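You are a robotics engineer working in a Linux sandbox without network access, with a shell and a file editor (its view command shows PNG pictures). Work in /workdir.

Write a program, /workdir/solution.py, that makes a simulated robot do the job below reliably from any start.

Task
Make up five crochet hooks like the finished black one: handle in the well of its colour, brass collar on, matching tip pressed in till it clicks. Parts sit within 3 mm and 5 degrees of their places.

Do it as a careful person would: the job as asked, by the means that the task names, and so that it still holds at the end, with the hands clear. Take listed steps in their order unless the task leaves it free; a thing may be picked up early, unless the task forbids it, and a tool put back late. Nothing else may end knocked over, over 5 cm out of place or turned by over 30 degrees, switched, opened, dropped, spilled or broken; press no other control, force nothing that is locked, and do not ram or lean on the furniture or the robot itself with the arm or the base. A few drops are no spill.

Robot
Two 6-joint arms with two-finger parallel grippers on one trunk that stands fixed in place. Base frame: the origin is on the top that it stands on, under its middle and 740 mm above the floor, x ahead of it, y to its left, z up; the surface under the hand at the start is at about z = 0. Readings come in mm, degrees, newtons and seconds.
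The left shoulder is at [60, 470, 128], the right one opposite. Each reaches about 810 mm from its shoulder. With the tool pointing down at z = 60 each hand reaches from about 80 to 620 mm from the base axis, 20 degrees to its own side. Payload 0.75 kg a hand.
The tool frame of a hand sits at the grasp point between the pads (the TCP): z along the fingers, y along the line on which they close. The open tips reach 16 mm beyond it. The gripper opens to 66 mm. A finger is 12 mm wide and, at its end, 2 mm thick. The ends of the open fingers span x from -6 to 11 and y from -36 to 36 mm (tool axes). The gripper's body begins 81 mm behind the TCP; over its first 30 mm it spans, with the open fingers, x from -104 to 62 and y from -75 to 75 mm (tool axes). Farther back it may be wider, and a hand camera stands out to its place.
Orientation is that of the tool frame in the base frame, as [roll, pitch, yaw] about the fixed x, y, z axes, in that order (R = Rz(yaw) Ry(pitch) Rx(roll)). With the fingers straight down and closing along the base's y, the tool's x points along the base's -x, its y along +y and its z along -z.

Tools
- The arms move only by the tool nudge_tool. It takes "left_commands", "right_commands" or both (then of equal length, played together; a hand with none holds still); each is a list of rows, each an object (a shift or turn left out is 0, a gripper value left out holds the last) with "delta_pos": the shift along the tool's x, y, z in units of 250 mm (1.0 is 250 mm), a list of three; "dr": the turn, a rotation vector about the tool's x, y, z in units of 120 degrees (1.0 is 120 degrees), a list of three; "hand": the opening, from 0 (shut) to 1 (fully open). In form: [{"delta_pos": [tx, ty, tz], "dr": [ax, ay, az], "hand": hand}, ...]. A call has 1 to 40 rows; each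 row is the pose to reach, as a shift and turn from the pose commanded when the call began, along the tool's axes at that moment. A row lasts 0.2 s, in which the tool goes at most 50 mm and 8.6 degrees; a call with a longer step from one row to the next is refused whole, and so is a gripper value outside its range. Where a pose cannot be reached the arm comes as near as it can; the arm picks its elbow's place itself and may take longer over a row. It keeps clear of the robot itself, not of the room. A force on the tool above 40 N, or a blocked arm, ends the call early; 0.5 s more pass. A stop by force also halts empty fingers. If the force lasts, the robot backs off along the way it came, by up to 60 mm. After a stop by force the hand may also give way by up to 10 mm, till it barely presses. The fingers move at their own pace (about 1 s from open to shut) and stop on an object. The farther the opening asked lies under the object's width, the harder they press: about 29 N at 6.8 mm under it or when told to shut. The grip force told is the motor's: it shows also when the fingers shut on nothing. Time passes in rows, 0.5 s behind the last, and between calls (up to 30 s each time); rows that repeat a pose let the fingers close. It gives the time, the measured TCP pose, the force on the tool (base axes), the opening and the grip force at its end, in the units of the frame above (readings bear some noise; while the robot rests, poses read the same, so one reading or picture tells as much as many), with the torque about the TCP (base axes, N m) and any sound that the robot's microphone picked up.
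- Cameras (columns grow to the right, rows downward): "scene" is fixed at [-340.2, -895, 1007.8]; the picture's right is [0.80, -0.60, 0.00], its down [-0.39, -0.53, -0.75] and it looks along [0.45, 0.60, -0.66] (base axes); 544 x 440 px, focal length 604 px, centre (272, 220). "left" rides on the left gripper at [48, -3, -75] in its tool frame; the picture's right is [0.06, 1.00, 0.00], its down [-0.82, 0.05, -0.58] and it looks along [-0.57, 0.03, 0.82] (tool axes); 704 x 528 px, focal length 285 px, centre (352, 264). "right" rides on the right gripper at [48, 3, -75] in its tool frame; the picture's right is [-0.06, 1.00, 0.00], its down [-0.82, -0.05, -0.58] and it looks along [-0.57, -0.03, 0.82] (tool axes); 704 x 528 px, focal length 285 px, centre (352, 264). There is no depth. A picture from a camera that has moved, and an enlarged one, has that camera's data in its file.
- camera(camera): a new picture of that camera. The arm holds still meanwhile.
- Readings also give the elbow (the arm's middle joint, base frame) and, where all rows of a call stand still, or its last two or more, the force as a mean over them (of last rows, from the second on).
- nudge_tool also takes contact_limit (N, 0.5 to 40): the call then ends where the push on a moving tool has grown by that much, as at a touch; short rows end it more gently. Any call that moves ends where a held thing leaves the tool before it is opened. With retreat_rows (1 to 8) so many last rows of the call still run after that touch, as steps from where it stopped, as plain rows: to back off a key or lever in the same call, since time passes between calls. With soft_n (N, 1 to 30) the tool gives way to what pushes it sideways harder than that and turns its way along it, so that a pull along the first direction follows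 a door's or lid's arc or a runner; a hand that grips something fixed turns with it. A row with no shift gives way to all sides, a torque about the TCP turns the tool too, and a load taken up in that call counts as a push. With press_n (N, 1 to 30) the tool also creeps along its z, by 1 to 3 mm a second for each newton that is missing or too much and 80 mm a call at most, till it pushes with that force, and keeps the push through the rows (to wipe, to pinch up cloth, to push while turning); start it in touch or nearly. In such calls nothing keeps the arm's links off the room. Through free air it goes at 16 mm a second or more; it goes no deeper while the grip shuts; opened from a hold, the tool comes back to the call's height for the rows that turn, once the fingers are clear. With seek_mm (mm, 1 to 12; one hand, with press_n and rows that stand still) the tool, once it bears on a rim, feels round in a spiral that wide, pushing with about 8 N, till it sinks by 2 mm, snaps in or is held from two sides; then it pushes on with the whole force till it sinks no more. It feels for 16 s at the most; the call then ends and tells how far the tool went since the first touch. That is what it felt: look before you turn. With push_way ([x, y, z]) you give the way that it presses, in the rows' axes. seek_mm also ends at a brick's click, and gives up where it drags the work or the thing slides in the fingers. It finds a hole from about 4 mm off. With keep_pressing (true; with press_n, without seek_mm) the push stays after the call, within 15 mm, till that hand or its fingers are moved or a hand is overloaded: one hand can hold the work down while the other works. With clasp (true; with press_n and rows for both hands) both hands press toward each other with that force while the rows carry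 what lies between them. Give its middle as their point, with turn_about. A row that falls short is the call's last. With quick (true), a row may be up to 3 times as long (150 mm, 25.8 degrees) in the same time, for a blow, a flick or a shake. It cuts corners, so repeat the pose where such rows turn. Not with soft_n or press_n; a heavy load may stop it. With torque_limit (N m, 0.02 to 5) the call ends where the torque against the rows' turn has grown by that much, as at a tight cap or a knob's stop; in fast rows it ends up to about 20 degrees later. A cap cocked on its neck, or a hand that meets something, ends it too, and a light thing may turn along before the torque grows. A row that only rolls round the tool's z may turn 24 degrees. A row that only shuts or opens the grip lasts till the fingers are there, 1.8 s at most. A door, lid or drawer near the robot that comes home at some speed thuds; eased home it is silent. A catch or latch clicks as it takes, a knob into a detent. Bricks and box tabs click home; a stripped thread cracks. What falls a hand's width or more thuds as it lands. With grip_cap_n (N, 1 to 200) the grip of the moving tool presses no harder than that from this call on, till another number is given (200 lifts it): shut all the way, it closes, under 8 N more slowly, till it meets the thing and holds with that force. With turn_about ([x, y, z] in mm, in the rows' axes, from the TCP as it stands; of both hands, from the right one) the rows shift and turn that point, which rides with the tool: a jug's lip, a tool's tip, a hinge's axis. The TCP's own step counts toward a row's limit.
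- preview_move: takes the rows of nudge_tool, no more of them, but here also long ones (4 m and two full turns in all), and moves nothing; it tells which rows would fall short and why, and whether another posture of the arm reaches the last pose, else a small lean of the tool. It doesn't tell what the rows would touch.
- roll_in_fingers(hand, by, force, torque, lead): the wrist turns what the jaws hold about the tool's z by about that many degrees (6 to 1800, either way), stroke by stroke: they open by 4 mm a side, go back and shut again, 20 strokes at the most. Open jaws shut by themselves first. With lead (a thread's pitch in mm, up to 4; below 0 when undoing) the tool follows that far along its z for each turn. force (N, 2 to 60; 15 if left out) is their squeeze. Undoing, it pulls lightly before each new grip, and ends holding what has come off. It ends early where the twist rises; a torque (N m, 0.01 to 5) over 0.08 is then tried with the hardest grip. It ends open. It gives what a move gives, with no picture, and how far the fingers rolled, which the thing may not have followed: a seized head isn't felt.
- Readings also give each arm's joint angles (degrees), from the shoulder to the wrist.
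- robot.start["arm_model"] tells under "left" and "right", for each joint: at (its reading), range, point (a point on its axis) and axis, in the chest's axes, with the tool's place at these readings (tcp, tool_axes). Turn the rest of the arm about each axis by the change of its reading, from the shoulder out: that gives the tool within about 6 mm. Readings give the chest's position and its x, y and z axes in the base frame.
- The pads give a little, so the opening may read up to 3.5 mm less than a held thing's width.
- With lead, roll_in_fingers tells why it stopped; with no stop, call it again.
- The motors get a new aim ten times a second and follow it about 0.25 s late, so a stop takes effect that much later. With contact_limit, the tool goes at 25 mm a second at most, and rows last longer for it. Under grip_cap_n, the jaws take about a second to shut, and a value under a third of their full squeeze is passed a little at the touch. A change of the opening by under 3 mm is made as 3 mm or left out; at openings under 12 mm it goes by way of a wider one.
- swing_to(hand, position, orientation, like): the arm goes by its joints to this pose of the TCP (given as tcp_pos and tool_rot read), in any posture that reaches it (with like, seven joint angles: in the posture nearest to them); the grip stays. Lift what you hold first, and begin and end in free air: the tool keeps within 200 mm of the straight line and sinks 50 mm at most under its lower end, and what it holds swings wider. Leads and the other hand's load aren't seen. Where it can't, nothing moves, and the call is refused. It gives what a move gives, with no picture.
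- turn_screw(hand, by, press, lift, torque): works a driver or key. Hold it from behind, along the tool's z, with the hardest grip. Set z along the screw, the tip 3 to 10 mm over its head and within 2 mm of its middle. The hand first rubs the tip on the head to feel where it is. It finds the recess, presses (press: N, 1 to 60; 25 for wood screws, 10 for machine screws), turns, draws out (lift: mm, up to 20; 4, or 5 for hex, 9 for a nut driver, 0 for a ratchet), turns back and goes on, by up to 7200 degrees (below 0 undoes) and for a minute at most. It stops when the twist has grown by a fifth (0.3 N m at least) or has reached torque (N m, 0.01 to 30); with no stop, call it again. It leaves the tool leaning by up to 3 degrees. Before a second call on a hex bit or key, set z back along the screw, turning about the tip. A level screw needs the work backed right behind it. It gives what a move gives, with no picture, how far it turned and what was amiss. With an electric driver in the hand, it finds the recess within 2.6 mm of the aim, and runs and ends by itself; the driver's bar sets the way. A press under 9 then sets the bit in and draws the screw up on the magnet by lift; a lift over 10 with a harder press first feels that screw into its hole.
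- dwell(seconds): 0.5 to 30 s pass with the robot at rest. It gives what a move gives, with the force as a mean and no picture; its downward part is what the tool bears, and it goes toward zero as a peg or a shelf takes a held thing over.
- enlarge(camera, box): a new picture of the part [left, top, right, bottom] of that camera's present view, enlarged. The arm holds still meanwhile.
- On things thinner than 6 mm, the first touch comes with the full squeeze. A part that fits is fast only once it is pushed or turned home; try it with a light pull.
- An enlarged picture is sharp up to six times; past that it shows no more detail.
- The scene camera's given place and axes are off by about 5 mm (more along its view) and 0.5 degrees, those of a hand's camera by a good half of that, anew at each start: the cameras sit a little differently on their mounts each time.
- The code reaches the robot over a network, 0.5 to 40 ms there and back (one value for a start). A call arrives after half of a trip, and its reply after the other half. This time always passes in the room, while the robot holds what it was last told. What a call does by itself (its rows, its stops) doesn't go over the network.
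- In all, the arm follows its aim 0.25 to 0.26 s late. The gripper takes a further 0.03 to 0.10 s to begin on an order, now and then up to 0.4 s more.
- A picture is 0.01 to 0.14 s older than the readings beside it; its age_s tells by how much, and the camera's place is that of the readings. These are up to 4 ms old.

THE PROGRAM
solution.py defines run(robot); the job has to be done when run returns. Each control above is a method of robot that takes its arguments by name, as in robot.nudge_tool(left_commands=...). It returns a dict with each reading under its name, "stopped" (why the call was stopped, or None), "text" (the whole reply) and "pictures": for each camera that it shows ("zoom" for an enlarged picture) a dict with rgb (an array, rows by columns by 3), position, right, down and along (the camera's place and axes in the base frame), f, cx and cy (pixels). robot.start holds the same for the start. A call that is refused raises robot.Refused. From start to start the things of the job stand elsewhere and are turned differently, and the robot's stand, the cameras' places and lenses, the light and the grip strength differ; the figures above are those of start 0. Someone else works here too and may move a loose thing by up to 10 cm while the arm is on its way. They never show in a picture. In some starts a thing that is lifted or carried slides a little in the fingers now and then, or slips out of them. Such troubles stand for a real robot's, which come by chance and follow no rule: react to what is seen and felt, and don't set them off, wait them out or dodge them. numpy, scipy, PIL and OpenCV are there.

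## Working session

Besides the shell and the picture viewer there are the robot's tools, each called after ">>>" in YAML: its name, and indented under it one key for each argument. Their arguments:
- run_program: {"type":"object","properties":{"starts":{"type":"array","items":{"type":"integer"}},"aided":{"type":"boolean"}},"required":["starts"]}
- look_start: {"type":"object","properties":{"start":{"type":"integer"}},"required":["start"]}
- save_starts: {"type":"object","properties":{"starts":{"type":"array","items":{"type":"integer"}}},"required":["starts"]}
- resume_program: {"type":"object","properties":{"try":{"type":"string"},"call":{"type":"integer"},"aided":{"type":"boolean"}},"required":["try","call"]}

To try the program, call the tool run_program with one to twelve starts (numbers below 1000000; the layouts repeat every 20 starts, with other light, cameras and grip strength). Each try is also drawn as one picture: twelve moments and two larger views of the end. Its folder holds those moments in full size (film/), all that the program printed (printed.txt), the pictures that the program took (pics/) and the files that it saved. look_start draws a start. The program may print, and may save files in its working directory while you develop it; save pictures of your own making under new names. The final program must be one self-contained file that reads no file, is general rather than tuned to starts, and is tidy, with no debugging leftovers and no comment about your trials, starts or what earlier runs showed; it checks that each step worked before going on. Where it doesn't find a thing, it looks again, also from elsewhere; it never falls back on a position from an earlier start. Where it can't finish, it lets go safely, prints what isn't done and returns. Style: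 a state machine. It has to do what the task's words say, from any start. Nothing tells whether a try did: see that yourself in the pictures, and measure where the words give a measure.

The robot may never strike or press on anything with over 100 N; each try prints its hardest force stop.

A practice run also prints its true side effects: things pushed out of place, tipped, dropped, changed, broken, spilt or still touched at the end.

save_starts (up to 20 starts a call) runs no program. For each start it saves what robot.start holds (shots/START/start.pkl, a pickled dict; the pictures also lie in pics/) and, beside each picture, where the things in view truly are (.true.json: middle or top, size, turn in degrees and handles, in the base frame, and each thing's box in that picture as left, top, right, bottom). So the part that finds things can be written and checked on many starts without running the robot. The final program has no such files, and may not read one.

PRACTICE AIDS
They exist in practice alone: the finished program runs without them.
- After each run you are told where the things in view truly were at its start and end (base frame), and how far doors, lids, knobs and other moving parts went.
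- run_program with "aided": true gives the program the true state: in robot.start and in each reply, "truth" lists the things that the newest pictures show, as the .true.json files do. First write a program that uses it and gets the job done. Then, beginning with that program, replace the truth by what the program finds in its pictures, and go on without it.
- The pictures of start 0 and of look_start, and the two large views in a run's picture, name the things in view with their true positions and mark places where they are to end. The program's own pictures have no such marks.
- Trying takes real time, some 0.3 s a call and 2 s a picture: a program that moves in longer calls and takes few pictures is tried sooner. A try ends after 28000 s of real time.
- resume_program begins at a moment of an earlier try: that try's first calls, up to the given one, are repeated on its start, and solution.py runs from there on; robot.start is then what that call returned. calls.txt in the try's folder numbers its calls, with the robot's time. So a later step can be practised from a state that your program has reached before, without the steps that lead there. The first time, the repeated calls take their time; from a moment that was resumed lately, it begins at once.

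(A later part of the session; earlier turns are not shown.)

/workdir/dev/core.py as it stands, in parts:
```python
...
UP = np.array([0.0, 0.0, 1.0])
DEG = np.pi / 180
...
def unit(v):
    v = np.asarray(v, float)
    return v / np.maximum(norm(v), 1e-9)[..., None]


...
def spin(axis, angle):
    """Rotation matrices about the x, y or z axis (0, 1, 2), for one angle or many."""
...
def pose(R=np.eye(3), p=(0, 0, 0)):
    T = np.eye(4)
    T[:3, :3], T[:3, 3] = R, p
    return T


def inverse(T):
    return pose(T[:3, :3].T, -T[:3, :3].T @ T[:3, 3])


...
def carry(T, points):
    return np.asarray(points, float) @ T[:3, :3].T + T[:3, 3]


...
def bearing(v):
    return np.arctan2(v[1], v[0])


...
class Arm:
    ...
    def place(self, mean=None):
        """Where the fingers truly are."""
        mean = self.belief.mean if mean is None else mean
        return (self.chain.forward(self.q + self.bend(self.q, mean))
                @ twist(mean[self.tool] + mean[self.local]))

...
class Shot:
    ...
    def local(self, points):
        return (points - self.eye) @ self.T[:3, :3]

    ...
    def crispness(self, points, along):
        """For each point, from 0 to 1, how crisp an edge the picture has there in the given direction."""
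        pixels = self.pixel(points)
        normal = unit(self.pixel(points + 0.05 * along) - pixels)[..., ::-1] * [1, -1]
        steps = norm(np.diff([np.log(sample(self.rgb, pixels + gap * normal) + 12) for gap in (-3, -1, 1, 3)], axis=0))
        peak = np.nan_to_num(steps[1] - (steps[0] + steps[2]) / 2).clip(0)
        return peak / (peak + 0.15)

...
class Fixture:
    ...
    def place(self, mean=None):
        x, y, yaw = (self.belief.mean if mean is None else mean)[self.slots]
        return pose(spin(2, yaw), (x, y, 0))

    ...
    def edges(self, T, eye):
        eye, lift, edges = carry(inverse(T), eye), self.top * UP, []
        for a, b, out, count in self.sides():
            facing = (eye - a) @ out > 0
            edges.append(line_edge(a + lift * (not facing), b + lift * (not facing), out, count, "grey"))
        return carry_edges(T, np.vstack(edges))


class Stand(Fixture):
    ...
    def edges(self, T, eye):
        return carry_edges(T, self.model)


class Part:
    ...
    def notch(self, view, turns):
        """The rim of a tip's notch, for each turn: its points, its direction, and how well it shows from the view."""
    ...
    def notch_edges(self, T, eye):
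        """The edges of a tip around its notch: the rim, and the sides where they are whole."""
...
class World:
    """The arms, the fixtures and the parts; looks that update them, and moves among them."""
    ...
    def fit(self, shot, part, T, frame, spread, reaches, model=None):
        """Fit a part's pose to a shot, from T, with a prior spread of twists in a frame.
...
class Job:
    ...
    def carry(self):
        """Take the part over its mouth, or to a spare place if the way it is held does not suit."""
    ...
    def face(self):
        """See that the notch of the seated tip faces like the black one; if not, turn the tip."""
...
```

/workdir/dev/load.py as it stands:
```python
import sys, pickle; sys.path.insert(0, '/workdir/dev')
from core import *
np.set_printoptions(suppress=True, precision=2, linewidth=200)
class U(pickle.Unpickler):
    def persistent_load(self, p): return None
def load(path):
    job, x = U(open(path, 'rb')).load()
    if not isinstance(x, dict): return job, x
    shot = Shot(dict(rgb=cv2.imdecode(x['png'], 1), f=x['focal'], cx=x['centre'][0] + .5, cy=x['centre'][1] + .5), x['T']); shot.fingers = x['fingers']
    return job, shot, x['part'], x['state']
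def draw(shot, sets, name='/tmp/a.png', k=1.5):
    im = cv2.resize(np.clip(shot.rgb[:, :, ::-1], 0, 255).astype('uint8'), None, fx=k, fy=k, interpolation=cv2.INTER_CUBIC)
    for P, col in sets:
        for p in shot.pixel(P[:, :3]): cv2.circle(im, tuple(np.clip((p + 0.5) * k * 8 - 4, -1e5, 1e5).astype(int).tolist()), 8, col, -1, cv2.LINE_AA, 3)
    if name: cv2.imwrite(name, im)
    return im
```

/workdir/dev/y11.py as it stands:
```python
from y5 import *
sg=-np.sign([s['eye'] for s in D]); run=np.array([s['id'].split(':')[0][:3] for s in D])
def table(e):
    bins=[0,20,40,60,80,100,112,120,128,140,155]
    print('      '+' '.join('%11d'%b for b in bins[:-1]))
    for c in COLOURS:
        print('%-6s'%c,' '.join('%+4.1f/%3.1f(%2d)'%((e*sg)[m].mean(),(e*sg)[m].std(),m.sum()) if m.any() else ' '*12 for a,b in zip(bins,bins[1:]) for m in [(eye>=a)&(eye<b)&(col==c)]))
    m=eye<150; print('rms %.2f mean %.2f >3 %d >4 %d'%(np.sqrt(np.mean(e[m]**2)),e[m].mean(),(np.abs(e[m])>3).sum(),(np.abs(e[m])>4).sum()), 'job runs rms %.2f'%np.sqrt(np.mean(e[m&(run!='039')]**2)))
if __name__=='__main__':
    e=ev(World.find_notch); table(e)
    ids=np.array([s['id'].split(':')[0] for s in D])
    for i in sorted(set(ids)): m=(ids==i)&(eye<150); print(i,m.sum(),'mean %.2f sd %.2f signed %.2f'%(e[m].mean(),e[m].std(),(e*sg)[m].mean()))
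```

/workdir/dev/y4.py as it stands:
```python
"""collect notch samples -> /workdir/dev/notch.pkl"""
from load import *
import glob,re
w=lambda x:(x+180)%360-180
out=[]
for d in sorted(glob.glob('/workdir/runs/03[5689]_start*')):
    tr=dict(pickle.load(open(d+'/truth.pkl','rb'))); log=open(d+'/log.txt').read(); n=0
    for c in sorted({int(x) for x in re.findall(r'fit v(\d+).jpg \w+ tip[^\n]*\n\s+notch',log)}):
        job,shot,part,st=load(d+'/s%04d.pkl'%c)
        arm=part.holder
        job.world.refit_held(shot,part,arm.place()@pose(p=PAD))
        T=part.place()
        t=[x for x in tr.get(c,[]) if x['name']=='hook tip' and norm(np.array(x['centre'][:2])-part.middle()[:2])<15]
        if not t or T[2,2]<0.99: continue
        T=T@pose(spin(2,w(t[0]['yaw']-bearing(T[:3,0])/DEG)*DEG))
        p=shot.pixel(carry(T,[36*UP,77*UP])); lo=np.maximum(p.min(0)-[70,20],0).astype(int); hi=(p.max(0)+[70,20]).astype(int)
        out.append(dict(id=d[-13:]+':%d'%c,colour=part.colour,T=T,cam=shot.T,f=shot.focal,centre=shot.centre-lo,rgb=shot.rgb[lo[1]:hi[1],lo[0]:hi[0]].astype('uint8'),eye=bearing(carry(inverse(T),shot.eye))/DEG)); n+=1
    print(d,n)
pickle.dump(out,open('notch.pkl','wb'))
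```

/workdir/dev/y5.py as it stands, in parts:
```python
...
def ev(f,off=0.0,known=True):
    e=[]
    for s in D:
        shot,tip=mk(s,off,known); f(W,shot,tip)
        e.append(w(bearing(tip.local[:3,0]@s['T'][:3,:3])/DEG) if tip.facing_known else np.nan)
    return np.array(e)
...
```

```bash
cd /workdir/dev; cp notch.pkl notch0.pkl; sed -i "s#03\[5689\]_start#04[1]_start#; s#^out=\[\]#out=pickle.load(open('notch0.pkl','rb'))#; s#colour=part.colour,#colour=part.colour,state=st,#" y4.py; python3 y4.py; cat > y12.py <<'EOF'
from y11 import *
st=np.array([s.get('state','') for s in D]); m=eye<150; face=(st=='face')
def variant(depths,spread,reaches,soft=False,top=False):
    def f(self,shot,tip):
        T=tip.place()
        view,turns,lifts=carry(inverse(T),shot.eye),np.arange(-30,30,1.5)*DEG,np.linspace(-1.2,1.2,9)
        shifts=np.array([l*UP+d*unit(view-60*UP) for l in lifts for d in depths])
        pen=np.array([2*l*l+0.05*d*d for l in lifts for d in depths])
        points,along,shows=(v[:,:,None] for v in tip.notch(view,turns))
        crisp=shot.crispness(carry(T,points+shifts),along@T[:3,:3].T)
        score=(shows*(crisp-0.2)).sum(0)-pen
        best,k=np.unravel_index(score.argmax(),score.shape)
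        rough=T@pose(spin(2,turns[best]),shifts[k])
        if spread is None: tip.local=tip.local@pose(spin(2,turns[best])); return
        frame=rough@pose(spin(2,bearing(view)-turns[best]),60*UP)@pose()
        model=tip.notch_edges
        if top:
            def model(T,eye):
                e=tip.edges(T,eye); e=e[carry(inverse(T),e[:,:3])[:,2]>60]
                return np.vstack([tip.notch_edges(T,eye),e])
        fine=self.fit(shot,tip,rough,frame,[*spread,1e-4,1e-4,6*DEG],reaches,model)[0]
        tip.local=tip.local@pose(spin(2,bearing(fine[:3,0]@T[:3,:3])))
    return f
def show(name,e):
    g=lambda k:'rms %.2f >2.5:%d >3.5:%d max %.1f'%(np.sqrt(np.mean(e[k]**2)),(np.abs(e[k])>2.5).sum(),(np.abs(e[k])>3.5).sum(),np.abs(e[k]).max())
    print(name,'| all',g(m),'| job',g(m&(run!='039')),'| face',g(m&face),flush=True)
if __name__=='__main__':
    print(m.sum(),face.sum())
    show('now',ev(World.find_notch))
    for a in (((0,),None,0),((-4,-2,0,2,4),None,0),((0,),(1.5,.2,1.2),(3,2,2)),((-4,-2,0,2,4),(.2,.2,.7),(3,2,2)),((-4,-2,0,2,4),(1.5,.2,1.2),(3,2,2)),((-4,-2,0,2,4),(1.5,.4,1.2),(3,2,2,2)),((-4,-2,0,2,4),(1.5,.4,1.2),(3,2,2,2),False,True)):
        show(str(a),ev(variant(*a)))
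EOF
python3 y12.py
```

```text
/workdir/runs/041_start4008 28
/workdir/runs/041_start4012 23
/workdir/runs/041_start4013 20
/workdir/runs/041_start4015 20
645 28
now | all rms 1.25 >2.5:27 >3.5:11 max 4.9 | job rms 1.10 >2.5:8 >3.5:5 max 4.8 | face rms 1.87 >2.5:5 >3.5:3 max 4.5
((0,), None, 0) | all rms 1.69 >2.5:89 >3.5:19 max 9.0 | job rms 1.83 >2.5:26 >3.5:9 max 9.0 | face rms 3.13 >2.5:9 >3.5:7 max 7.5
((-4, -2, 0, 2, 4), None, 0) | all rms 2.00 >2.5:121 >3.5:41 max 10.5 | job rms 2.31 >2.5:46 >3.5:21 max 10.5 | face rms 3.11 >2.5:8 >3.5:5 max 7.5
((0,), (1.5, 0.2, 1.2), (3, 2, 2)) | all rms 1.23 >2.5:23 >3.5:7 max 5.6 | job rms 1.11 >2.5:10 >3.5:4 max 4.4 | face rms 1.70 >2.5:4 >3.5:3 max 4.2
((-4, -2, 0, 2, 4), (0.2, 0.2, 0.7), (3, 2, 2)) | all rms 1.58 >2.5:76 >3.5:26 max 6.3 | job rms 1.35 >2.5:15 >3.5:6 max 5.5 | face rms 1.64 >2.5:4 >3.5:2 max 4.5
((-4, -2, 0, 2, 4), (1.5, 0.2, 1.2), (3, 2, 2)) | all rms 1.29 >2.5:24 >3.5:10 max 6.1 | job rms 1.20 >2.5:11 >3.5:5 max 6.1 | face rms 1.63 >2.5:4 >3.5:3 max 4.2
((-4, -2, 0, 2, 4), (1.5, 0.4, 1.2), (3, 2, 2, 2)) | all rms 1.29 >2.5:24 >3.5:11 max 6.0 | job rms 1.21 >2.5:10 >3.5:6 max 6.0 | face rms 1.66 >2.5:4 >3.5:3 max 4.3
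((-4, -2, 0, 2, 4), (1.5, 0.4, 1.2), (3, 2, 2, 2), False, True) | all rms 1.23 >2.5:22 >3.5:6 max 6.2 | job rms 1.14 >2.5:6 >3.5:4 max 6.2 | face rms 2.16 >2.5:4 >3.5:4 max 6.2
```

```bash
cd /workdir && ls && ls dev && wc -l src/*.py && cat src/50_world.py
```

```text
dev
pics
runs
shots
solution.py
src
start0
a1.py
a2.py
base.py
build.sh
c1.py
c10.py
c2.py
c3.py
c4.py
c5.py
c6.py
c7.py
c8.py
c9.py
ce.py
coll.py
core.py
dbg.py
drop.py
e1.py
e2.py
e3.py
e4.py
e5.py
e6.py
e7.py
e8.py
e9.py
e_tmp.py
ed.py
ent.py
f1.py
f2.py
f3.py
f4.py
f5.py
f6.py
final.py
final_037.py
final_040.py
fx.py
g1.py
g2.py
h1.py
h10.py
h11.py
h12.py
h2.py
h3.py
h4.py
h5.py
h6.py
h7.py
h8.py
h9.py
ins.py
k1.py
k10.py
k11.py
k12.py
k13.py
k14.py
k15.py
k2.py
k3.py
k4.py
k5.py
k6.py
k7.py
k8.py
k9.py
kin.py
lay.pkl
lint.py
load.py
mont.py
n1.py
n1b.py
n2.py
n3.py
n4.py
n5.py
n6.py
n7.py
notch.pkl
notch0.pkl
old_sysid.py
only.py
p1.py
p2.py
p3.py
plot.py
res.pkl
shove.py
skip.py
src_023
src_028
src_030
src_036
src_037
src_040
sum.py
t1.py
t2.py
v1.py
vis0.py
weak.py
y1.py
y10.py
y11.py
y12.py
y2.py
y3.py
y4.py
y5.py
y6.py
y7.py
y8.py
y9.py
   97 src/10_geometry.py
  326 src/20_arm.py
  198 src/30_vision.py
  198 src/40_things.py
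  364 src/50_world.py
  605 src/60_job.py
 1788 total

# ---------------------------------------------------------------- what the robot knows

class World:
    """The arms, the fixtures and the parts; looks that update them, and moves among them."""

    def __init__(self, robot):
        self.robot, self.belief = robot, Belief()
        self.left, self.right = self.arms = [Arm(robot, side, self.belief) for side in ("left", "right")]
        self.stand = Stand(self.belief)
        self.rack = Fixture("handle board", (190, 170, BOARD_TOP), self.belief)
        self.tray = Fixture("tip board", (240, 190, BOARD_TOP), self.belief)
        self.fixtures = [self.stand, self.rack, self.tray]
        self.handles = {colour: Part("handle", colour) for colour in COLOURS}
        self.tips = {colour: Part("tip", colour) for colour in COLOURS}
        self.collars = [Part("collar", "brass") for _ in COLOURS]
        self.sample = [Part("handle", "black"), Part("tip", "black")]
        seat = self.stand.wells["black"] - WELL_DEPTH * UP
        for part in self.sample:
            part.holder, part.local = self.stand, pose(p=seat + SEATS[part.kind] * UP)
        self.blanks = []  # places where something only looked like a part

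    def parts(self):
        """The parts whose places are known."""
        every = [*self.handles.values(), *self.collars, *self.tips.values(), *self.sample]
        return [part for part in every if part.local is not None and getattr(part.holder, "found", True)]

    def floor(self, points):
        """The height of what is under the points: a fixture or the table."""
        return sum(fixture.top * fixture.covers(points) for fixture in self.fixtures if fixture.found)

    def face_tips(self):
        """Tips that stand as delivered have their notches along their board, by the side they are on."""
        tips = [tip for tip in self.tips.values() if tip.holder is self.tray]
        side = sum(tip.local[1, 3] for tip in tips)
        for tip in tips:
            tip.local, tip.facing_known = pose(spin(2, 0 if side > 0 else np.pi), tip.local[:3, 3]), True

    # ------------------------------------------------------------ looking

    def snap(self, arm):
        picture = self.robot.camera(camera=arm.side)["pictures"][arm.side]
        arm.read(camera_pose(picture) @ inverse(arm.read_mount))
        return Shot(picture, arm.place() @ arm.mount, arm.mount, arm.opening)

    def zoom(self, arm, shot, points):
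        """A picture of the points, enlarged to twice the size, from where the shot was taken."""
        half, pixels = shot.size // 4, shot.pixel(np.array(points))
        centre = np.clip((pixels.min(0) + pixels.max(0)) / 2, half, shot.size - half).astype(int)
        box = [*(centre - half).tolist(), *(centre + half).tolist()]
        picture = self.robot.enlarge(camera=arm.side, box=box)["pictures"]["zoom"]
        return Shot(picture, shot.T, arm.mount, arm.opening)

    def visible(self, shot, edges, but=None):
        """The edges (or points) that nothing hides, and that have nothing of their colour behind them."""
        edges = edges[shot.sees(edges[:, :3])]
        for part in self.parts():
            if part is not but and len(edges):
                alike = but is not None and but.kind == "tip" and part.colour == but.colour
                edges = edges[part.gap(part.place(), shot.eye, edges[:, :3], np.inf if alike else 1.0) > 0.7]
        return edges

    def landmarks(self, shot, fixture, T):
        """A fixture's edges that are seen from near and steeply enough to be measured."""
        edges = fixture.edges(T, shot.eye)
        rays = shot.eye - edges[:, :3]
        return self.visible(shot, edges[norm(rays) ** 2 < 650 * rays[:, 2]])

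    def align(self, arm, shot, fixture, guess, loose, wide):
        """Fit the belief to a fixture's edges, starting from a guess of the fixture's place.

        Returns the share of the edges that fit, how surprising the fit is, and the new belief.
        """
        prior, cover, slots = self.belief.mean.copy(), self.belief.cover.copy(), fixture.slots
        mean = prior.copy()
        mean[slots] = guess
        if loose:
            prior[slots] = guess
        cover[slots, slots] += np.square([60, 60, 0.4] if loose else [0.15, 0.15, 0.001])
        information = np.linalg.inv(cover)
        for reach in (26, 16) * wide + (10, 7, 4, 2, 2):
            tool, T = arm.place(mean), fixture.place(mean)
            shot.T = tool @ arm.mount
            edges = self.landmarks(shot, fixture, T)
            if len(edges) < (16 if loose else 10):
                return 0.0, 0.0, None
            offset, seen, gain = shot.match(edges, reach)
            H = -rigid_gain(edges[:, :3], gain, tool[:3, 3]) @ arm.sensitivity(mean)
            H[:, slots] = rigid_gain(edges[:, :3], gain, T[:3, 3])[:, [0, 1, 5]]
            step, total = robust_step(H[seen], offset[seen], information, prior - mean, reach)
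            mean += step
        share = np.mean(seen & (np.abs(offset - H @ step) < 0.9))
        if not fixture.found:
            share *= min(1.0, len(edges) / (0.7 * len(fixture.edges(T, shot.eye))))
        if fixture is self.stand and loose:
            dots = [(self.visible(shot, carry(T, [fixture.dots[colour]])), colour) for colour in COLOURS]
            wrong = [not shot.shows(dot, colour, 0.05)[0] for dot, colour in dots if len(dot)]
            share *= sum(wrong) <= 0.3 * len(wrong)
        return share, (mean - prior) @ information @ (mean - prior), (mean, np.linalg.inv(total))

    def guesses(self, shot, fixture, centre, half):
        """The best places (x, y, yaw) for a fixture in a rectangle of the table."""
        def best(centre, shifts, yaws, gap, stride):
            for yaw in yaws:
                edges = fixture.edges(pose(spin(2, yaw), [*centre, 0]), shot.eye)[::stride]
                score = shot.sweep(edges, shifts, gap)
                yield score.max(), np.r_[centre + shifts[score.argmax(), :2], yaw]

        turn = 360 if fixture is self.stand else 180
        rough = sorted(best(centre, grid(*half, 8), np.arange(0, turn, 5) * DEG, 8, 2), key=lambda r: -r[0])
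        fine = [max(best(g[:2], grid(15, 15, 2.5), g[2] + np.arange(-4, 5, 2) * DEG, 4, 1), key=lambda r: r[0])
                for _, g in rough[:4]]
        return [g for _, g in sorted(fine, key=lambda r: -r[0])]

    def fix(self, arm, shot, fixture, search=None):
        """Update the belief from a fixture in a shot; `search` is a rectangle to find it in."""
        known = self.belief.mean[fixture.slots]
        period = 2 * np.pi if fixture is self.stand else np.pi
        done = False
        shot.T = arm.place() @ arm.mount
        for guess in [known] if search is None else self.guesses(shot, fixture, *search)[:2]:
            guess[2] -= period * np.round((guess[2] - known[2]) / period)
            for loose, wide in ((False, False), (False, True), (True, False))[0 if fixture.found else 2:]:
                share, surprise, belief = self.align(arm, shot, fixture, guess, loose, wide)
                done = share > (0.85 if not fixture.found else 0.7 if loose else 0.6) and surprise < 35
                self.note('fix', arm.side, fixture.name, loose, wide, share, surprise, guess)
                if done:
                    self.belief.mean, self.belief.cover = belief
                    fixture.found, fixture.astray = True, False
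                    break
            if done:
                break
        shot.T = arm.place() @ arm.mount
        return done

    def note(self, *a):
        pass

    def look(self, arm):
        """Take a picture and measure the fixtures in it. One that does not fit is marked as astray."""
        shot = self.snap(arm)
        counts = [(len(self.landmarks(shot, f, f.place())), f) for f in self.fixtures if f.found]
        for rank, (count, fixture) in enumerate(sorted(counts, key=lambda c: -c[0])):
            if count >= (20 if rank else 11) and not self.fix(arm, shot, fixture) and count >= 20:
                fixture.astray = fixture.relocations < 4
        return shot

    def outline(self, shot, part, T):
        """The edges of a part at pose T that can be seen."""
        edges = part.edges(T, shot.eye)
        return self.visible(shot, edges[edges[:, 2] > self.floor(edges[:, :3]) - 0.3], but=part)

    def fit(self, shot, part, T, frame, spread, reaches, model=None):
        """Fit a part's pose to a shot, from T, with a prior spread of twists in a frame.

        Returns the pose, the share of the visible edges that fit, and their number (-1 if it is hidden).
        """
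        change, fitted = np.zeros(6), T
        information = np.diag(1 / np.square(spread))
        for reach in reaches:
            edges = model(fitted, shot.eye) if model else self.outline(shot, part, fitted)
            if len(edges) < 8:
                return T, 0.0, -1
            offset, seen, gain = shot.match(edges, reach, shiny=part.kind == "collar" and T[2, 3] < 45)
            H = rigid_gain(edges[:, :3], gain, carry(frame, change[:3])) @ np.kron(np.eye(2), frame[:3, :3])
            step, _ = robust_step(H[seen], offset[seen], information, -change, reach)
            change = change + step
            fitted = frame @ twist(change) @ inverse(frame) @ T
        good = seen & (np.abs(offset - H @ step) < 0.5 * reach)
        self.note('fit', shot, part, edges, offset, good, change)
        return fitted, good.mean(), good.sum()

    def coloured(self, shot, part, T):
        points = self.visible(shot, part.skin(T, shot.eye), but=part)
        return len(points) > 0 and shot.shows(points, part.colour, part.tint).mean() > 0.55

    def resting(self, part, fixture, lying):
        """The poses that a loose part can have on a fixture or on the table (None), over the origin."""
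        top = fixture.top if fixture else 0.0
        sunk = {("handle", self.rack): [13], ("handle", self.stand): [WELL_DEPTH], ("tip", self.tray): [STEM]}
        depths = sunk.get((part.kind, fixture), []) + [0] * (lying or part.kind == "collar")
        slopes, turns = ((0,), 180) if part.kind == "collar" else ((0, 10, -10, 21, -21, 33, -33, 47), 360)
        leans = itertools.product(depths[:-1] * (lying and fixture is not self.stand), (9, 18, 27), TURNS[::2])
        return ([pose(p=(top - depth) * UP) for depth in depths]
                + [pose(spin(2, turn) @ spin(1, lean * DEG), top * UP) @ pose(p=-depth * UP)
                   for depth, lean, turn in leans]
                + [pose(spin(2, turn * DEG), top * UP) @ part.on_side(slope * DEG)
                   for turn in range(0, turns * lying, 10) for slope in slopes])

    def free(self, part, points):
        """For each of the points, whether the part could be there, or something else explains the place."""
        taken = [other.middle() for other in self.parts()
                 if other.holder not in self.arms and part.colour in (other.colour, "brass")]
        if self.stand.found and part.kind == "collar":
            taken += list(carry(self.stand.place(), [*self.stand.dots.values(), *self.stand.wells.values()]))
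        near = [norm(points[:, None, :2] - np.reshape(places, (-1, 3))[:, :2]) < 13 for places in (taken, self.blanks)]
        return ~near[0].any(1) & (near[1].sum(1) < 2)

    def fit_resting(self, shot, part, T, shift, reaches):
        """Fit the pose of a part that stands, lies or leans on something; it may be off by about `shift`."""
        pivot, flat = carry(T, part.length / 2 * UP), part.on_side()
        if T[2, 2] > (0.8 if part.kind == "collar" else PLUMB):
            T = pose(aligning(T[:3, 2], UP) @ T[:3, :3], T[:3, 3])
            pivot, spread = T[:3, 3], [shift, shift, 0.4, 0.012, 0.012, 0.001]
        elif T[2, 2] > 0.8:
            pivot, spread = T[:3, 3], [shift, shift, 0.8, 0.06, 0.06, 0.001]
        elif abs(T[2, 2] - flat[2, 2]) < 0.11:
            T = pose(spin(2, bearing(T[:3, 2])), [*pivot[:2], self.floor(pivot)]) @ flat
            pivot, spread = carry(T, part.length / 2 * UP), [shift, shift, 0.4, 0.012, 0.012, 0.04 * shift]
        else:
            return self.fit(shot, part, T, pose(p=pivot), [shift] * 3 + [0.03 * shift] * 3, reaches)
        fitted, share, count = self.fit(shot, part, T, pose(p=pivot), spread, reaches)
        return shifted(fitted, (pivot - carry(fitted @ inverse(T), pivot)) * UP), share, count

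    def candidates(self, shot, part, centre, half, on):
        """Poses in a square in which a part might be: score, pose and the fixture that it is on."""
        cell = grid(24, 24, 1.5)
        for tile, fixture in itertools.product(grid(half + 24, half + 24, 48) + [*centre[:2], 0],
                                               [on] if on else [None, *self.fixtures]):
            top = fixture.top if fixture else 0.0
            points = tile + cell + (top + 8) * UP
            room = fixture.covers(points) if fixture else self.floor(points) == 0
            if not room.any() or not shot.sees(points[::40]).any():
                continue
            room &= self.free(part, points)
            tinted = shot.shows(points, part.colour, part.tint) & room
            for there in self.resting(part, fixture, bool(not on and tinted.any())):
                edges = part.edges(shifted(there, tile), shot.eye)
                edges = edges[edges[:, 2] > top - 0.3]
                shifts = cell[room if there[2, 2] > 0.8 else tinted]
                score = shot.sweep(edges, shifts, 1.5) / len(edges) if len(shifts) else np.zeros(1)
                if score.max() > 0.08 and self.coloured(shot, part, shifted(there, tile + shifts[score.argmax()])):
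                    yield score.max(), shifted(there, tile + shifts[score.argmax()]), fixture

    def hunt(self, shots, part, centre, half, on=None):
        """Look for a part in a square, in any pose or only standing on one fixture.

        What the first shot suggests must fit in all of them. Notes the place and returns True if it is found.
        """
        results = []
        for score, T, fixture in sorted(self.candidates(shots[0], part, centre, half, on), key=lambda c: -c[0])[:30]:
            merit, places = score + 0.25 * (T[2, 3] < self.floor(T[:3, 3]) - 5), []
            for shot in shots:
                T, share, count = self.fit_resting(shot, part, T, 3.0, (8, 5, 3, 3))
                merit += share if share > 0.6 and count >= 12 else -np.inf
                places.append(carry(T, part.length / 2 * UP))
            if merit > 0 and self.free(part, places[-1][None])[0]:
                results.append((merit - 0.02 * norm(places[-1] - places[0]), T, fixture))
        if results:
            part.put(*max(results, key=lambda r: r[0])[1:])
            self.note('found', part, part.middle(), part.place()[:3, 2], [round(float(r[0]), 2) for r in results])
        return bool(results)

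    def refit(self, shot, part, shift, around=0, least=0.48):
        """Measure a resting part anew, if need be `around` its place. False if it is seen not to be there."""
        reaches, there = (16, 10, 6, 4, 3) if shot.focal > 400 else (8, 5, 3, 2, 2), part.place()
        T, share, count = self.fit_resting(shot, part, there, shift, reaches)
        if share < 0.7 and count >= 0 and around:
            shifts = grid(around, around, 1.5)
            there = shifted(there, shifts[shot.sweep(self.outline(shot, part, there), shifts, 1.5).argmax()])
            second = self.fit_resting(shot, part, there, shift, reaches)
            if second[1] > max(share, 0.62):
                T, share, count = second
        if share > least:
            part.put(T, part.holder)
        return share > least or count < 0

    def refit_held(self, shot, part, pads):
        """Measure how a part sits between the pads, where it may have slid or tilted."""
        T = part.place()
        spread = np.array([2, 0.5, 2, 0.01, {"handle": 0.08, "collar": 0.03, "tip": 0.04}[part.kind], 0.01])
        best, slides = 0.5, (0, 5, -5, 10) + (-10, 15, 20, 25) * (part.kind != "collar")
        for tilt, slide in itertools.product((0, 10, -10, 20, -20, 30, -30), slides):
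            start = pads @ pose(spin(1, tilt * DEG)) @ inverse(pads) @ T @ pose(p=-slide * UP)
            fitted, share, count = self.fit(shot, part, start, pads, spread, (20, 12, 7, 4, 3))
            merit = share * min(count / 14, 1) - 0.002 * (abs(tilt) + abs(slide))
            if merit > best:
                best = merit
                part.put(fitted, part.holder)
            if best > 0.8:
                break

    def find_notch(self, shot, tip):
        """Measure which way the notch of a tip faces, from the crisp edges along its rim."""
        T = tip.place()
        view, turns, lifts = carry(inverse(T), shot.eye), np.arange(-180, 180, 1.5) * DEG, np.linspace(-1.2, 1.2, 9)
        points, along, shows = (values[:, :, None] for values in tip.notch(view, turns))
        crisp = shot.crispness(carry(T, points + lifts[:, None] * UP), along @ T[:3, :3].T)
        doubt = np.minimum(np.abs(turns[:, None]) / (15 * DEG), 3) if tip.facing_known else 3
        score = (shows * (crisp - 0.2)).sum(0) - 2 * lifts ** 2 - doubt
        best, lift = np.unravel_index(score.argmax(), score.shape)
        self.note('notch', tip, turns[best] / DEG, score.max(), bearing(view) / DEG)
        if score.max() > 3.2:
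            rough, spread = T @ pose(spin(2, turns[best]), lifts[lift] * UP), [0.2, 0.2, 0.7, 1e-4, 1e-4, 6 * DEG]
            fine = self.fit(shot, tip, rough, rough, spread, (3, 2, 2), tip.notch_edges)[0]
            tip.local, tip.facing_known = tip.local @ pose(spin(2, bearing(fine[:3, 0] @ T[:3, :3]))), True
        elif not tip.facing_known or abs(bearing(view)) < 148 * DEG:  # it has to be on the far side
            tip.local, tip.facing_known = tip.local @ pose(spin(2, bearing(view) + np.pi)), False

    # ------------------------------------------------------------ moving

    def clearance(self, arm, postures, opening, held=None, but=(), other_arm=True):
        """The least distance from the arm to anything else, for each posture."""
        centres, radii = arm.balls(postures, opening, held)
        other = self.arms[arm is self.left]
        others, sizes = other.balls(other.q[None], other.opening)
        balls = [np.c_[others[0], sizes]] * other_arm + [[(0, 0, z, 52) for z in range(0, 600, 40)]]
        balls += [part.balls(part.place()) for part in self.parts() if part.holder is not arm and part not in but]
        balls = np.vstack(balls)
        flat = centres.reshape(-1, 3)
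        squares = (flat ** 2).sum(1)[:, None] - 2 * flat @ balls[:, :3].T + (balls[:, :3] ** 2).sum(1)
        gap = np.minimum((np.sqrt(np.abs(squares)) - balls[:, 3]).min(1), flat[:, 2])
        for fixture in self.fixtures:
            if fixture.found:
                outside = np.abs(carry(inverse(fixture.place()), flat)) - fixture.size * [0.5, 0.5, 1]
                gap = np.minimum(gap, norm(np.maximum(outside, 0)))
        return (gap.reshape(len(postures), -1) - radii).min(1)

    def travel(self, arm, T, opening=None):
        """Take the hand to T on a way that keeps clear of everything."""
        arm.sync()
        chain, start, goal = arm.chain, arm.q, arm.reach(T)
        held = arm.held and arm.held.balls(arm.held.local)
        width = max(arm.opening, opening or 0)

        def raised(q, height, inward=0.0):
            there = shifted(chain.forward(q), height * UP - inward * spin(2, q[0])[:, 0])
            return np.clip(chain.solve(there), np.minimum(chain.LOW, q), np.maximum(chain.HIGH, q))

        ends = [chain.forward(q) for q in (start, goal)]
        room = self.clearance(arm, np.array([start, goal]), width, held)

        def cost(a, b):
            length = norm(chain.forward(a)[:3, 3] - chain.forward(b)[:3, 3]) + 60 * np.abs(a - b).max()
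            if length < 1:
                return 0.0
            postures = np.linspace(a, b, int(length / 12) + 2)
            tcp = chain.links(postures)[4]
            need = np.min([r + 0.3 * norm(tcp - end[:3, 3]) for r, end in zip(room, ends)], 0).clip(max=28)
            gap = self.clearance(arm, postures, width, held)
            return length + 40 + 60 * np.maximum(need - gap, 0).max() + 2000 * (gap.min() < min(3, *room) - 1)

        lifts = (0, 30, 65, 105, 150)
        ups, downs = ([raised(q, h) if h else q for h in lifts] for q in (start, goal))
        up_costs, down_costs = [cost(start, q) for q in ups], [cost(q, goal) for q in downs]
        best, way = np.inf, None
        for detour in (None, (40, 0), (40, 110), (0, -90), (110, 110)):
            for i, j in sorted(np.ndindex(5, 5), key=lambda p: up_costs[p[0]] + down_costs[p[1]]):
                middle = [ups[i], downs[j]]
                if detour:
                    middle.insert(1, raised((ups[i] + downs[j]) / 2, *detour))
                total = up_costs[i] + down_costs[j]
                if total + norm(chain.forward(ups[i])[:3, 3] - chain.forward(downs[j])[:3, 3]) < best:
                    total += sum(cost(a, b) for a, b in zip(middle, middle[1:]))
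                    if total < best:
                        best, way = total, middle + [goal]
            if best < 1800:
                break
        self.note('travel', arm.side, best, room)
        if best > 3000:
            raise Trouble("no clear way")
        if not arm.follow(way, opening=opening):
            raise Trouble("the arm was stopped on its way")
```

```bash
cd /workdir && cat src/60_job.py | head -420
```

```text
# ---------------------------------------------------------------- the job

PAD = np.array([2.9, 0.0, 11.0])  # where the pads hold a part, in the tool frame
DEPTHS = {"handle": WELL_DEPTH, "collar": 11.3, "tip": STEM}  # from a part's mouth down to its seat
CATCH = 4.3  # how far above its seat a tip rests before it is pressed
FLIP = pose(spin(0, np.pi), 12 * UP)  # a collar is the same from either end
NOTCH_VIEWS = np.interp(np.abs(TURNS / DEG - 180), (0, 55, 120, 150), (0.7, 0, 0.8, 4))  # per grasp; low is clear
ACROSS = (90, -90, 72, -72, 108, -108, 55, -55, 125, -125)  # leans, in degrees, that pick up a lying part
HOLDS = {"handle": (-25, 0, -50, -70), "collar": (-2,), "tip": (0, 15, 32)}  # where, from its usual hold
SURVEY = ((290, 150), (290, -450), (290, -130), (290, -290), (290, 10), (290, 290), (380, -450),
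          (380, -130), (380, 150), (200, -130), (200, -400), (200, 150))
TABLE = tuple(itertools.product((140, 300, 460), range(-660, 530, 170)))
PATIENCE = 10  # setbacks with one part before it is left alone


class Goal:
    """Where a part goes: its seat on a fixture, how deep that lies, and its hook unless it is only parked."""

    def __init__(self, fixture, seat, depth, colour=None):
        self.fixture, self.seat, self.depth, self.colour = fixture, np.array(seat, float), depth, colour

    def place(self, turn=0.0):
        return self.fixture.place() @ pose(spin(2, turn), self.seat)

    def point(self):
        return self.place()[:3, 3]

    def turns(self, part):
        """How a part may be turned about its axis here: the notches all face like the black one."""
        return TURNS[:1] if self.colour and part.kind == "tip" else TURNS


class Move:
    """One transfer: an arm takes a part with a grasp (the tool's pose in the part's frame) to a goal."""

    def __init__(self, arm, part, grasp, goal, cost):
        self.arm, self.part, self.grasp, self.goal, self.cost = arm, part, grasp, goal, cost
        self.opening = part.width + (17 if part.upright() else 11)
        self.turn, self.tries = 0.0, 0


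def grasps(part, lean):
    """The grasps all round a part in which the fingers lean by so many degrees from its axis."""
    pad = PAD + 1.5 * UP * (abs(lean) > 40)  # keeps the fingertips off what a part lies on
    return [pose(R, part.hold * UP - R @ pad) for R in pointing(TURNS, lean * DEG)]


class Job:
    """The state machine. Each state is a method that returns the next state."""

    def __init__(self, robot):
        self.robot, self.world = robot, World(robot)
        self.hooks = {colour: {} for colour in COLOURS}
        self.spares = {kind: [] for kind in SEATS}  # places where parts have stood
        self.spots = iter(SURVEY)
        self.move, self.known_strains = None, {}
        self.troubles = 0

    def run(self):
        state = self.start
        while state:
            try:
                self.world.note('STATE', state.__name__, self.move and (self.move.arm.side, str(self.move.part)))
                state = state()
            except (Trouble, self.robot.Refused) as trouble:
                print(f"{state.__name__}: {trouble}")
                self.world.note('TROUBLE', trouble)
                self.troubles += 1
                state = self.recover if self.troubles < 60 else self.finish

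    # ------------------------------------------------------------ states

    def start(self):
        """Find each camera's place on its hand."""
        for arm in self.world.arms:
            mount, share = calibrate_mount(self.robot.start["pictures"][arm.side], arm.read_mount, arm.opening)
            self.world.note('mount', share)
            if share > 0.4:
                arm.mount = mount
        return self.choose

    def survey(self):
        """Look from the next spot for the stand and the two boards, and for the parts on a board."""
        world, spot = self.world, next(self.spots, None)
        if spot is None:
            print("not found:", ", ".join(fixture.name for fixture in world.fixtures if not fixture.found))
            return self.finish
        arm, shot = self.look_at(spot)
        for fixture in (world.stand, world.tray, world.rack):
            if fixture.found or not world.fix(arm, shot, fixture, (np.array(spot), (130, 170))):
                continue
            if fixture is not world.stand:
                centre = fixture.place()[:3, 3]
                close = world.zoom(arm, shot, [centre + 40 * UP])
                for part in self.missing():
                    if self.home(part) is fixture:
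                        world.hunt([close], part, centre, 130, fixture)
            if fixture is world.tray:
                world.face_tips()
        return self.choose

    def relocate(self):
        """Look from above for a fixture that has been moved, then go on with the part in hand, if any."""
        fixture = self.astray()[0]
        fixture.relocations += 1
        centre = fixture.place()[:2, 3]
        for aside in (0, 80, -80, 160, -160):
            arm, shot = self.look_at(centre, aside)
            if self.world.fix(arm, shot, fixture, (centre, (130, 130))):
                return self.carry if self.move else self.choose
        print(f"cannot find the {fixture.name}")
        return self.finish

    def search(self):
        """Look for a missing part where it was last, or else at the next nearest spot of the table."""
        world, part = self.world, self.missing()[0]
        last = (self.home(part).place()[:3, 3] if part.last is None else part.last)[:2]
        spots = [last, *sorted(TABLE, key=lambda spot: norm(spot - last))]
        part.searches += 1
        if part.searches > len(spots):
            print(f"cannot find the {part}")
            part.setbacks = PATIENCE
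        else:
            spot = spots[part.searches - 1]
            shots = [world.zoom(*self.look_at(spot, aside), [[*spot, 0]]) for aside in (-50, 50)]
            world.hunt(shots, part, spot, 130) or world.hunt(shots[::-1], part, spot, 130)
        return self.choose

    def choose(self):
        """Plan the next transfer: first the handles, then the collars, then the tips."""
        self.move, self.known_strains = None, {}
        if not all(fixture.found for fixture in self.world.fixtures):
            return self.survey
        if self.astray():
            return self.relocate
        if self.missing():
            return self.search
        for kind in SEATS:
            moves = []
            for part, goal in self.tasks(kind):
                moves += self.options(part, part.place(), goal) or self.pickups(part, goal)
                if moves and kind != "handle":
                    break
            if moves:
                self.move = min(moves, key=lambda m: (m.part.upright(), m.cost))
                self.world.note('plan', self.move.arm.side, self.move.part, self.move.goal.colour, self.move.cost, self.move.grasp[:3, 2])
                return self.approach
        return self.finish

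    def approach(self):
        """Bring the open fingers around the part, measuring it on the way down."""
        world, move = self.world, self.move
        arm, part = move.arm, move.part
        self.make_room(arm)
        top = part.length - part.hold + 5 if part.upright() else 15
        world.travel(arm, shifted(part.place() @ move.grasp, (top + 35) * UP), move.opening)
        for height in (top + 8, 6, 0):
            shot = world.look(arm)
            self.confirm(part.holder)
            close = world.zoom(arm, shot, part.ends()) if part.kind == "tip" else shot
            if not world.refit(close, part, 3.0, around=20):
                part.lose()
                world.blanks.append(part.last)
                raise Trouble(f"the {part} is not where it was")
            arm.settle(shifted(part.place() @ move.grasp, height * UP), PAD, 2.5 if height else 1.0)
        return self.take

    def take(self):
        """Shut the fingers and lift the part clear. A tip that is in its handle already stays there."""
        world, move = self.world, self.move
        arm, part = move.arm, move.part
        arm.grip(0)
        if not part.width - 4 < arm.opening < part.width + 1.5:
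            arm.grip(move.opening)
            raise Trouble(f"missed the {part}")
        spares = self.spares[part.kind]
        if part.holder is self.home(part) and part.place()[2, 2] > PLUMB:
            if all(norm(spare.seat - part.local[:3, 3]) > 15 for spare in spares):
                spares.append(Goal(part.holder, part.local[:3, 3], max(round(BOARD_TOP - part.local[2, 3], 1), 0)))
        local = inverse(arm.place()) @ part.place()
        local = local @ FLIP if part.kind == "collar" and local[2, 2] > 0 else local
        R = aligning(local[:3, 2], local[:3, 2] * [1, 0, 1]) @ local[:3, :3]
        part.holder, part.local = arm, pose(R, carry(local, part.hold * UP) * [1, 0, 1] - part.hold * R[:, 2])
        arm.held, world.blanks = part, []
        if part.pressings:
            return self.press
        if not arm.rise(32):
            raise Trouble(f"could not lift the {part}")
        self.measure_held()
        return self.carry

    def carry(self):
        """Take the part over its mouth, or to a spare place if the way it is held does not suit."""
        move = self.move
        arm, part = move.arm, move.part
        grasp = inverse(part.local)
        notch_seen = part.facing_known and norm(carry(part.local, part.hold * UP) - PAD) < 10
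        suits = not move.goal.colour or move.tries < 8 and (part.kind != "tip" or notch_seen or part.setbacks > 5)
        for goal in ([move.goal] if suits else []) + self.free_spares(part):
            cost, turn = min((self.strain(arm, part, goal.place(turn), grasp, 0), turn) for turn in goal.turns(part))
            if cost < np.inf:
                move.goal, move.turn = goal, turn
                self.world.travel(arm, self.over_seat(goal.depth + 42))
                return self.line_up
        return self.lay_down

    def line_up(self):
        """Come down in steps to just over the mouth, measuring the part and the mouth."""
        world, move = self.world, self.move
        arm, part, goal = move.arm, move.part, move.goal
        for height in (20, 7):
            before = part.local
            close = self.measure_held()
            self.confirm(goal.fixture)
            change = inverse(before) @ part.local
            if norm(change[:3, 3]) > 6 or norm(rotation_vector(change[:3, :3])) > 5 * DEG:
                raise Trouble(f"the {part} has moved in the fingers")
            handle = self.handle_below()
            if handle and angle_between(close.eye - handle.ends()[1], UP) > 13 * DEG:  # else the part hides it
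                handle.put(shifted(goal.place(), -SEATS[part.kind] * UP), world.stand)
                if not world.refit(close, handle, 0.4):
                    raise Trouble(f"cannot see the {handle}")
            arm.settle(self.over_seat(goal.depth + height), part.local[:3, 3], 1.5)
        world.look(arm)
        self.confirm(goal.fixture)
        return self.enter if goal.depth > 3 else self.insert

    def enter(self):
        """Step down into the mouth. A part that lands on the rim is lifted and aimed anew, in a spiral."""
        move = self.move
        arm, part, depth = move.arm, move.part, move.goal.depth
        aside = 0.35 * np.sqrt(max(move.tries - 1, 0)) * spin(2, 2.4 * move.tries)[:, 0]
        arm.settle(shifted(self.over_seat(depth + 2), aside), part.local[:3, 3], 0.6, 6)
        push = 0
        for _ in range(8):
            self.world.note('left', part.place()[:3, 3] - self.seat(), 'enter', push, part.place()[:2, 2] / DEG)
            if self.height() < depth - 3.5:
                return self.insert
            if push > (6 if self.height() < depth - 1.7 else 0):
                break
            push += 3 * (not self.sink(np.clip(10 / arm.firmness(), 2.5, 6.5), aside, push))
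        move.tries += 1
        if move.tries % 8 == 0:
            raise Trouble(f"the {part} does not go in")
        again = move.tries % 2
        arm.rise(depth + (7 if again else 30) - self.height())
        return self.enter if again else self.line_up

    def insert(self):
        """Lower the part to its seat, or a tip to its catch, pressing lightly where it sticks."""
        arm, part = self.move.arm, self.move.part
        catches = part.kind == "tip" and self.move.goal.colour
        rest, push, aside = CATCH if catches else 0.4, 0, self.aside()
        for _ in range(24):
            left = self.height() - rest
            if left < 1 or push > 13:
                break
            step = min(left, 2.5 if push else np.clip(14 / arm.firmness(), 3.0, 7.0))
            push = max(push - 3, 0) if self.sink(step, aside, push) else push + 3
            self.world.note('left', part.place()[:3, 3] - self.seat(), push, part.place()[:2, 2] / DEG)
        if self.height() > rest + 4:
            raise Trouble(f"the {part} is stuck on its way in")
        return self.press if catches else self.release

    def press(self):
        """Push the tip straight down, harder and harder, until it snaps in."""
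        part, aside = self.move.part, self.aside()
        part.pressings += 1
        for push in (8, 12, 15, 18, 21, 24, 27, 27):
            if part.snapped() or self.height() < -12:
                break
            self.sink(1.0, aside, push)
            self.world.note('pressed', push, part.place()[:3, 3] - self.seat(), part.place()[:2, 2] / DEG, part.heard)
        return self.face if part.snapped() else self.release

    def face(self):
        """See that the notch of the seated tip faces like the black one; if not, turn the tip."""
        arm, part, goal = self.move.arm, self.move.part, self.move.goal
        arm.relax()
        self.measure_held()
        for _ in range(4):
            self.world.note('facing', self.facing() / DEG, part.place()[:2, 2] / DEG)
            if abs(self.facing()) < 1.5 * DEG or not part.facing_known:
                break
            if self.strain(arm, part, goal.place(), inverse(part.local), 0) == np.inf:
                break
            arm.follow([arm.reach(part.place() @ pose(spin(2, -self.facing())) @ inverse(part.local))], learn=False)
            self.measure_held()
        return self.release

    def release(self):
        """Open the fingers and draw the hand up clear of the part."""
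        move = self.move
        arm, part, goal = move.arm, move.part, move.goal
        loose = part.kind == "tip" and goal.colour and not part.snapped()
        there = pose(goal.place(self.facing())[:3, :3], self.seat() + CATCH * bool(loose) * UP)
        arm.relax()
        arm.grip(move.opening - 3)
        arm.held = None
        part.put(there, goal.fixture)
        arm.rise(part.length - part.hold + 25)
        return self.check

    def check(self):
        """See that the part sits in its place. A tip must also have snapped in and face like the black one."""
        world, move = self.world, self.move
        arm, part, goal = move.arm, move.part, move.goal
        shot = world.zoom(arm, world.look(arm), part.ends())
        least = 0.36 if part.kind == "collar" else 0.48
        if not world.refit(shot, part, 1.0 if goal.depth else 3.0, least=least) and not part.snapped():
            part.lose()
            raise Trouble(f"the {part} is not in its place")
        if not goal.colour:
            part.setbacks += 1
            return self.choose
        askew = not part.facing_known or abs(self.facing()) > 3.5 * DEG
        if part.kind == "tip" and (askew or not part.snapped()):
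            flaw = "does not face like the black one" if part.snapped() else "was not heard to snap in"
            if part.pressings < 3:
                raise Trouble(f"the {part} {flaw}")
            print(f"not done: the {part} {flaw}")
        self.hooks[goal.colour][part.kind], part.fitted = part, True
        return self.choose

    def recover(self):
        """Get clear of the trouble, see what the hand still holds, and go on from there."""
        move = self.move
        if not move:
            for arm in self.world.arms:
                arm.rise(max(0, 230 - arm.place()[2, 3]))
            return self.choose
        arm, part = move.arm, move.part
        part.setbacks += 1
        if arm.held:
            arm.grip(0)
            over_mouth = norm(self.aside()) < 5 and self.height() < move.goal.depth + 25
            if part.snapped() or not self.holds(arm) and over_mouth:
                return self.release
            if not self.holds(arm):
                arm.held = None
                part.lose()
            elif part.pressings:
                return self.release
        if not arm.held:
            self.move = None
        arm.rise(np.clip(230 - arm.place()[2, 3], 0, 90 if self.astray() else 35))
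        if not arm.held:
            return self.choose
        self.measure_held()
        if self.astray():
            return self.relocate
        return self.carry if part.setbacks < PATIENCE and move.tries < 24 else self.lay_down

    def lay_down(self):
        """Set the part in hand down on a clear spot of the table, to be taken anew."""
        part = self.move.part
        self.let_go(self.move.arm)
        raise Trouble(f"had to lay the {part} down")

    def finish(self):
        """Let go, take the hands clear and say what is not done."""
        for arm in self.world.arms:
            try:
                if arm.held:
                    self.let_go(arm)
                self.park(arm)
            except (Trouble, self.robot.Refused) as trouble:
                print(f"the {arm.side} hand is not parked: {trouble}")
        for colour, hook in self.hooks.items():
            for kind in SEATS:
                if kind not in hook:
                    print(f"not done: the {kind} of the {colour} hook")

    # ------------------------------------------------------------ planning

    def home(self, part):
        return self.world.rack if part.kind == "handle" else self.world.tray

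    def astray(self):
        return [fixture for fixture in self.world.fixtures if fixture.astray]

    def confirm(self, fixture):
        if fixture in self.astray():
            raise Trouble(f"the {fixture.name} is not where it was")

    def missing(self):
        parts = (*self.world.handles.values(), *self.world.tips.values(), *self.world.collars)
        return [part for part in parts if part.local is None and part.setbacks < PATIENCE]

    def free_spares(self, part):
        resting = [other for other in self.world.parts() if other.holder not in self.world.arms]
        balls = np.vstack([other.balls(other.place()) for other in resting])
        return [spare for spare in self.spares[part.kind] if norm(balls[:, :2] - spare.point()[:2]).min() > 22]

    def tasks(self, kind):
        """The parts of a kind that can go on next, each with its goal."""
        world = self.world
        for colour, hook in reversed(self.hooks.items()):
            if len(hook) == list(SEATS).index(kind):
                seat = world.stand.wells[colour] + (SEATS[kind] - WELL_DEPTH) * UP
                parts = {"handle": [world.handles[colour]], "collar": world.collars, "tip": [world.tips[colour]]}
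                for part in parts[kind]:
                    if not part.fitted and part.setbacks < PATIENCE:
                        yield part, Goal(world.stand, seat, DEPTHS[kind], colour)

    def options(self, part, T, goal):
        """The moves that take a part from pose T to its goal, or to a spare place from where it can get there."""
        arms = self.world.arms
        moves = [move for arm in arms for move in self.plan(arm, part, T, goal)]
        if part.pressings or any(move.cost <= 7 for move in moves):
            return moves
        for spare in self.free_spares(part):
            onward = [move.cost for arm in arms for move in self.plan(arm, part, spare.place(), goal)]
            for arm in arms if onward else []:
                for move in self.plan(arm, part, T, spare):
                    move.cost += 6 + min(onward)
                    moves.append(move)
        return moves
```

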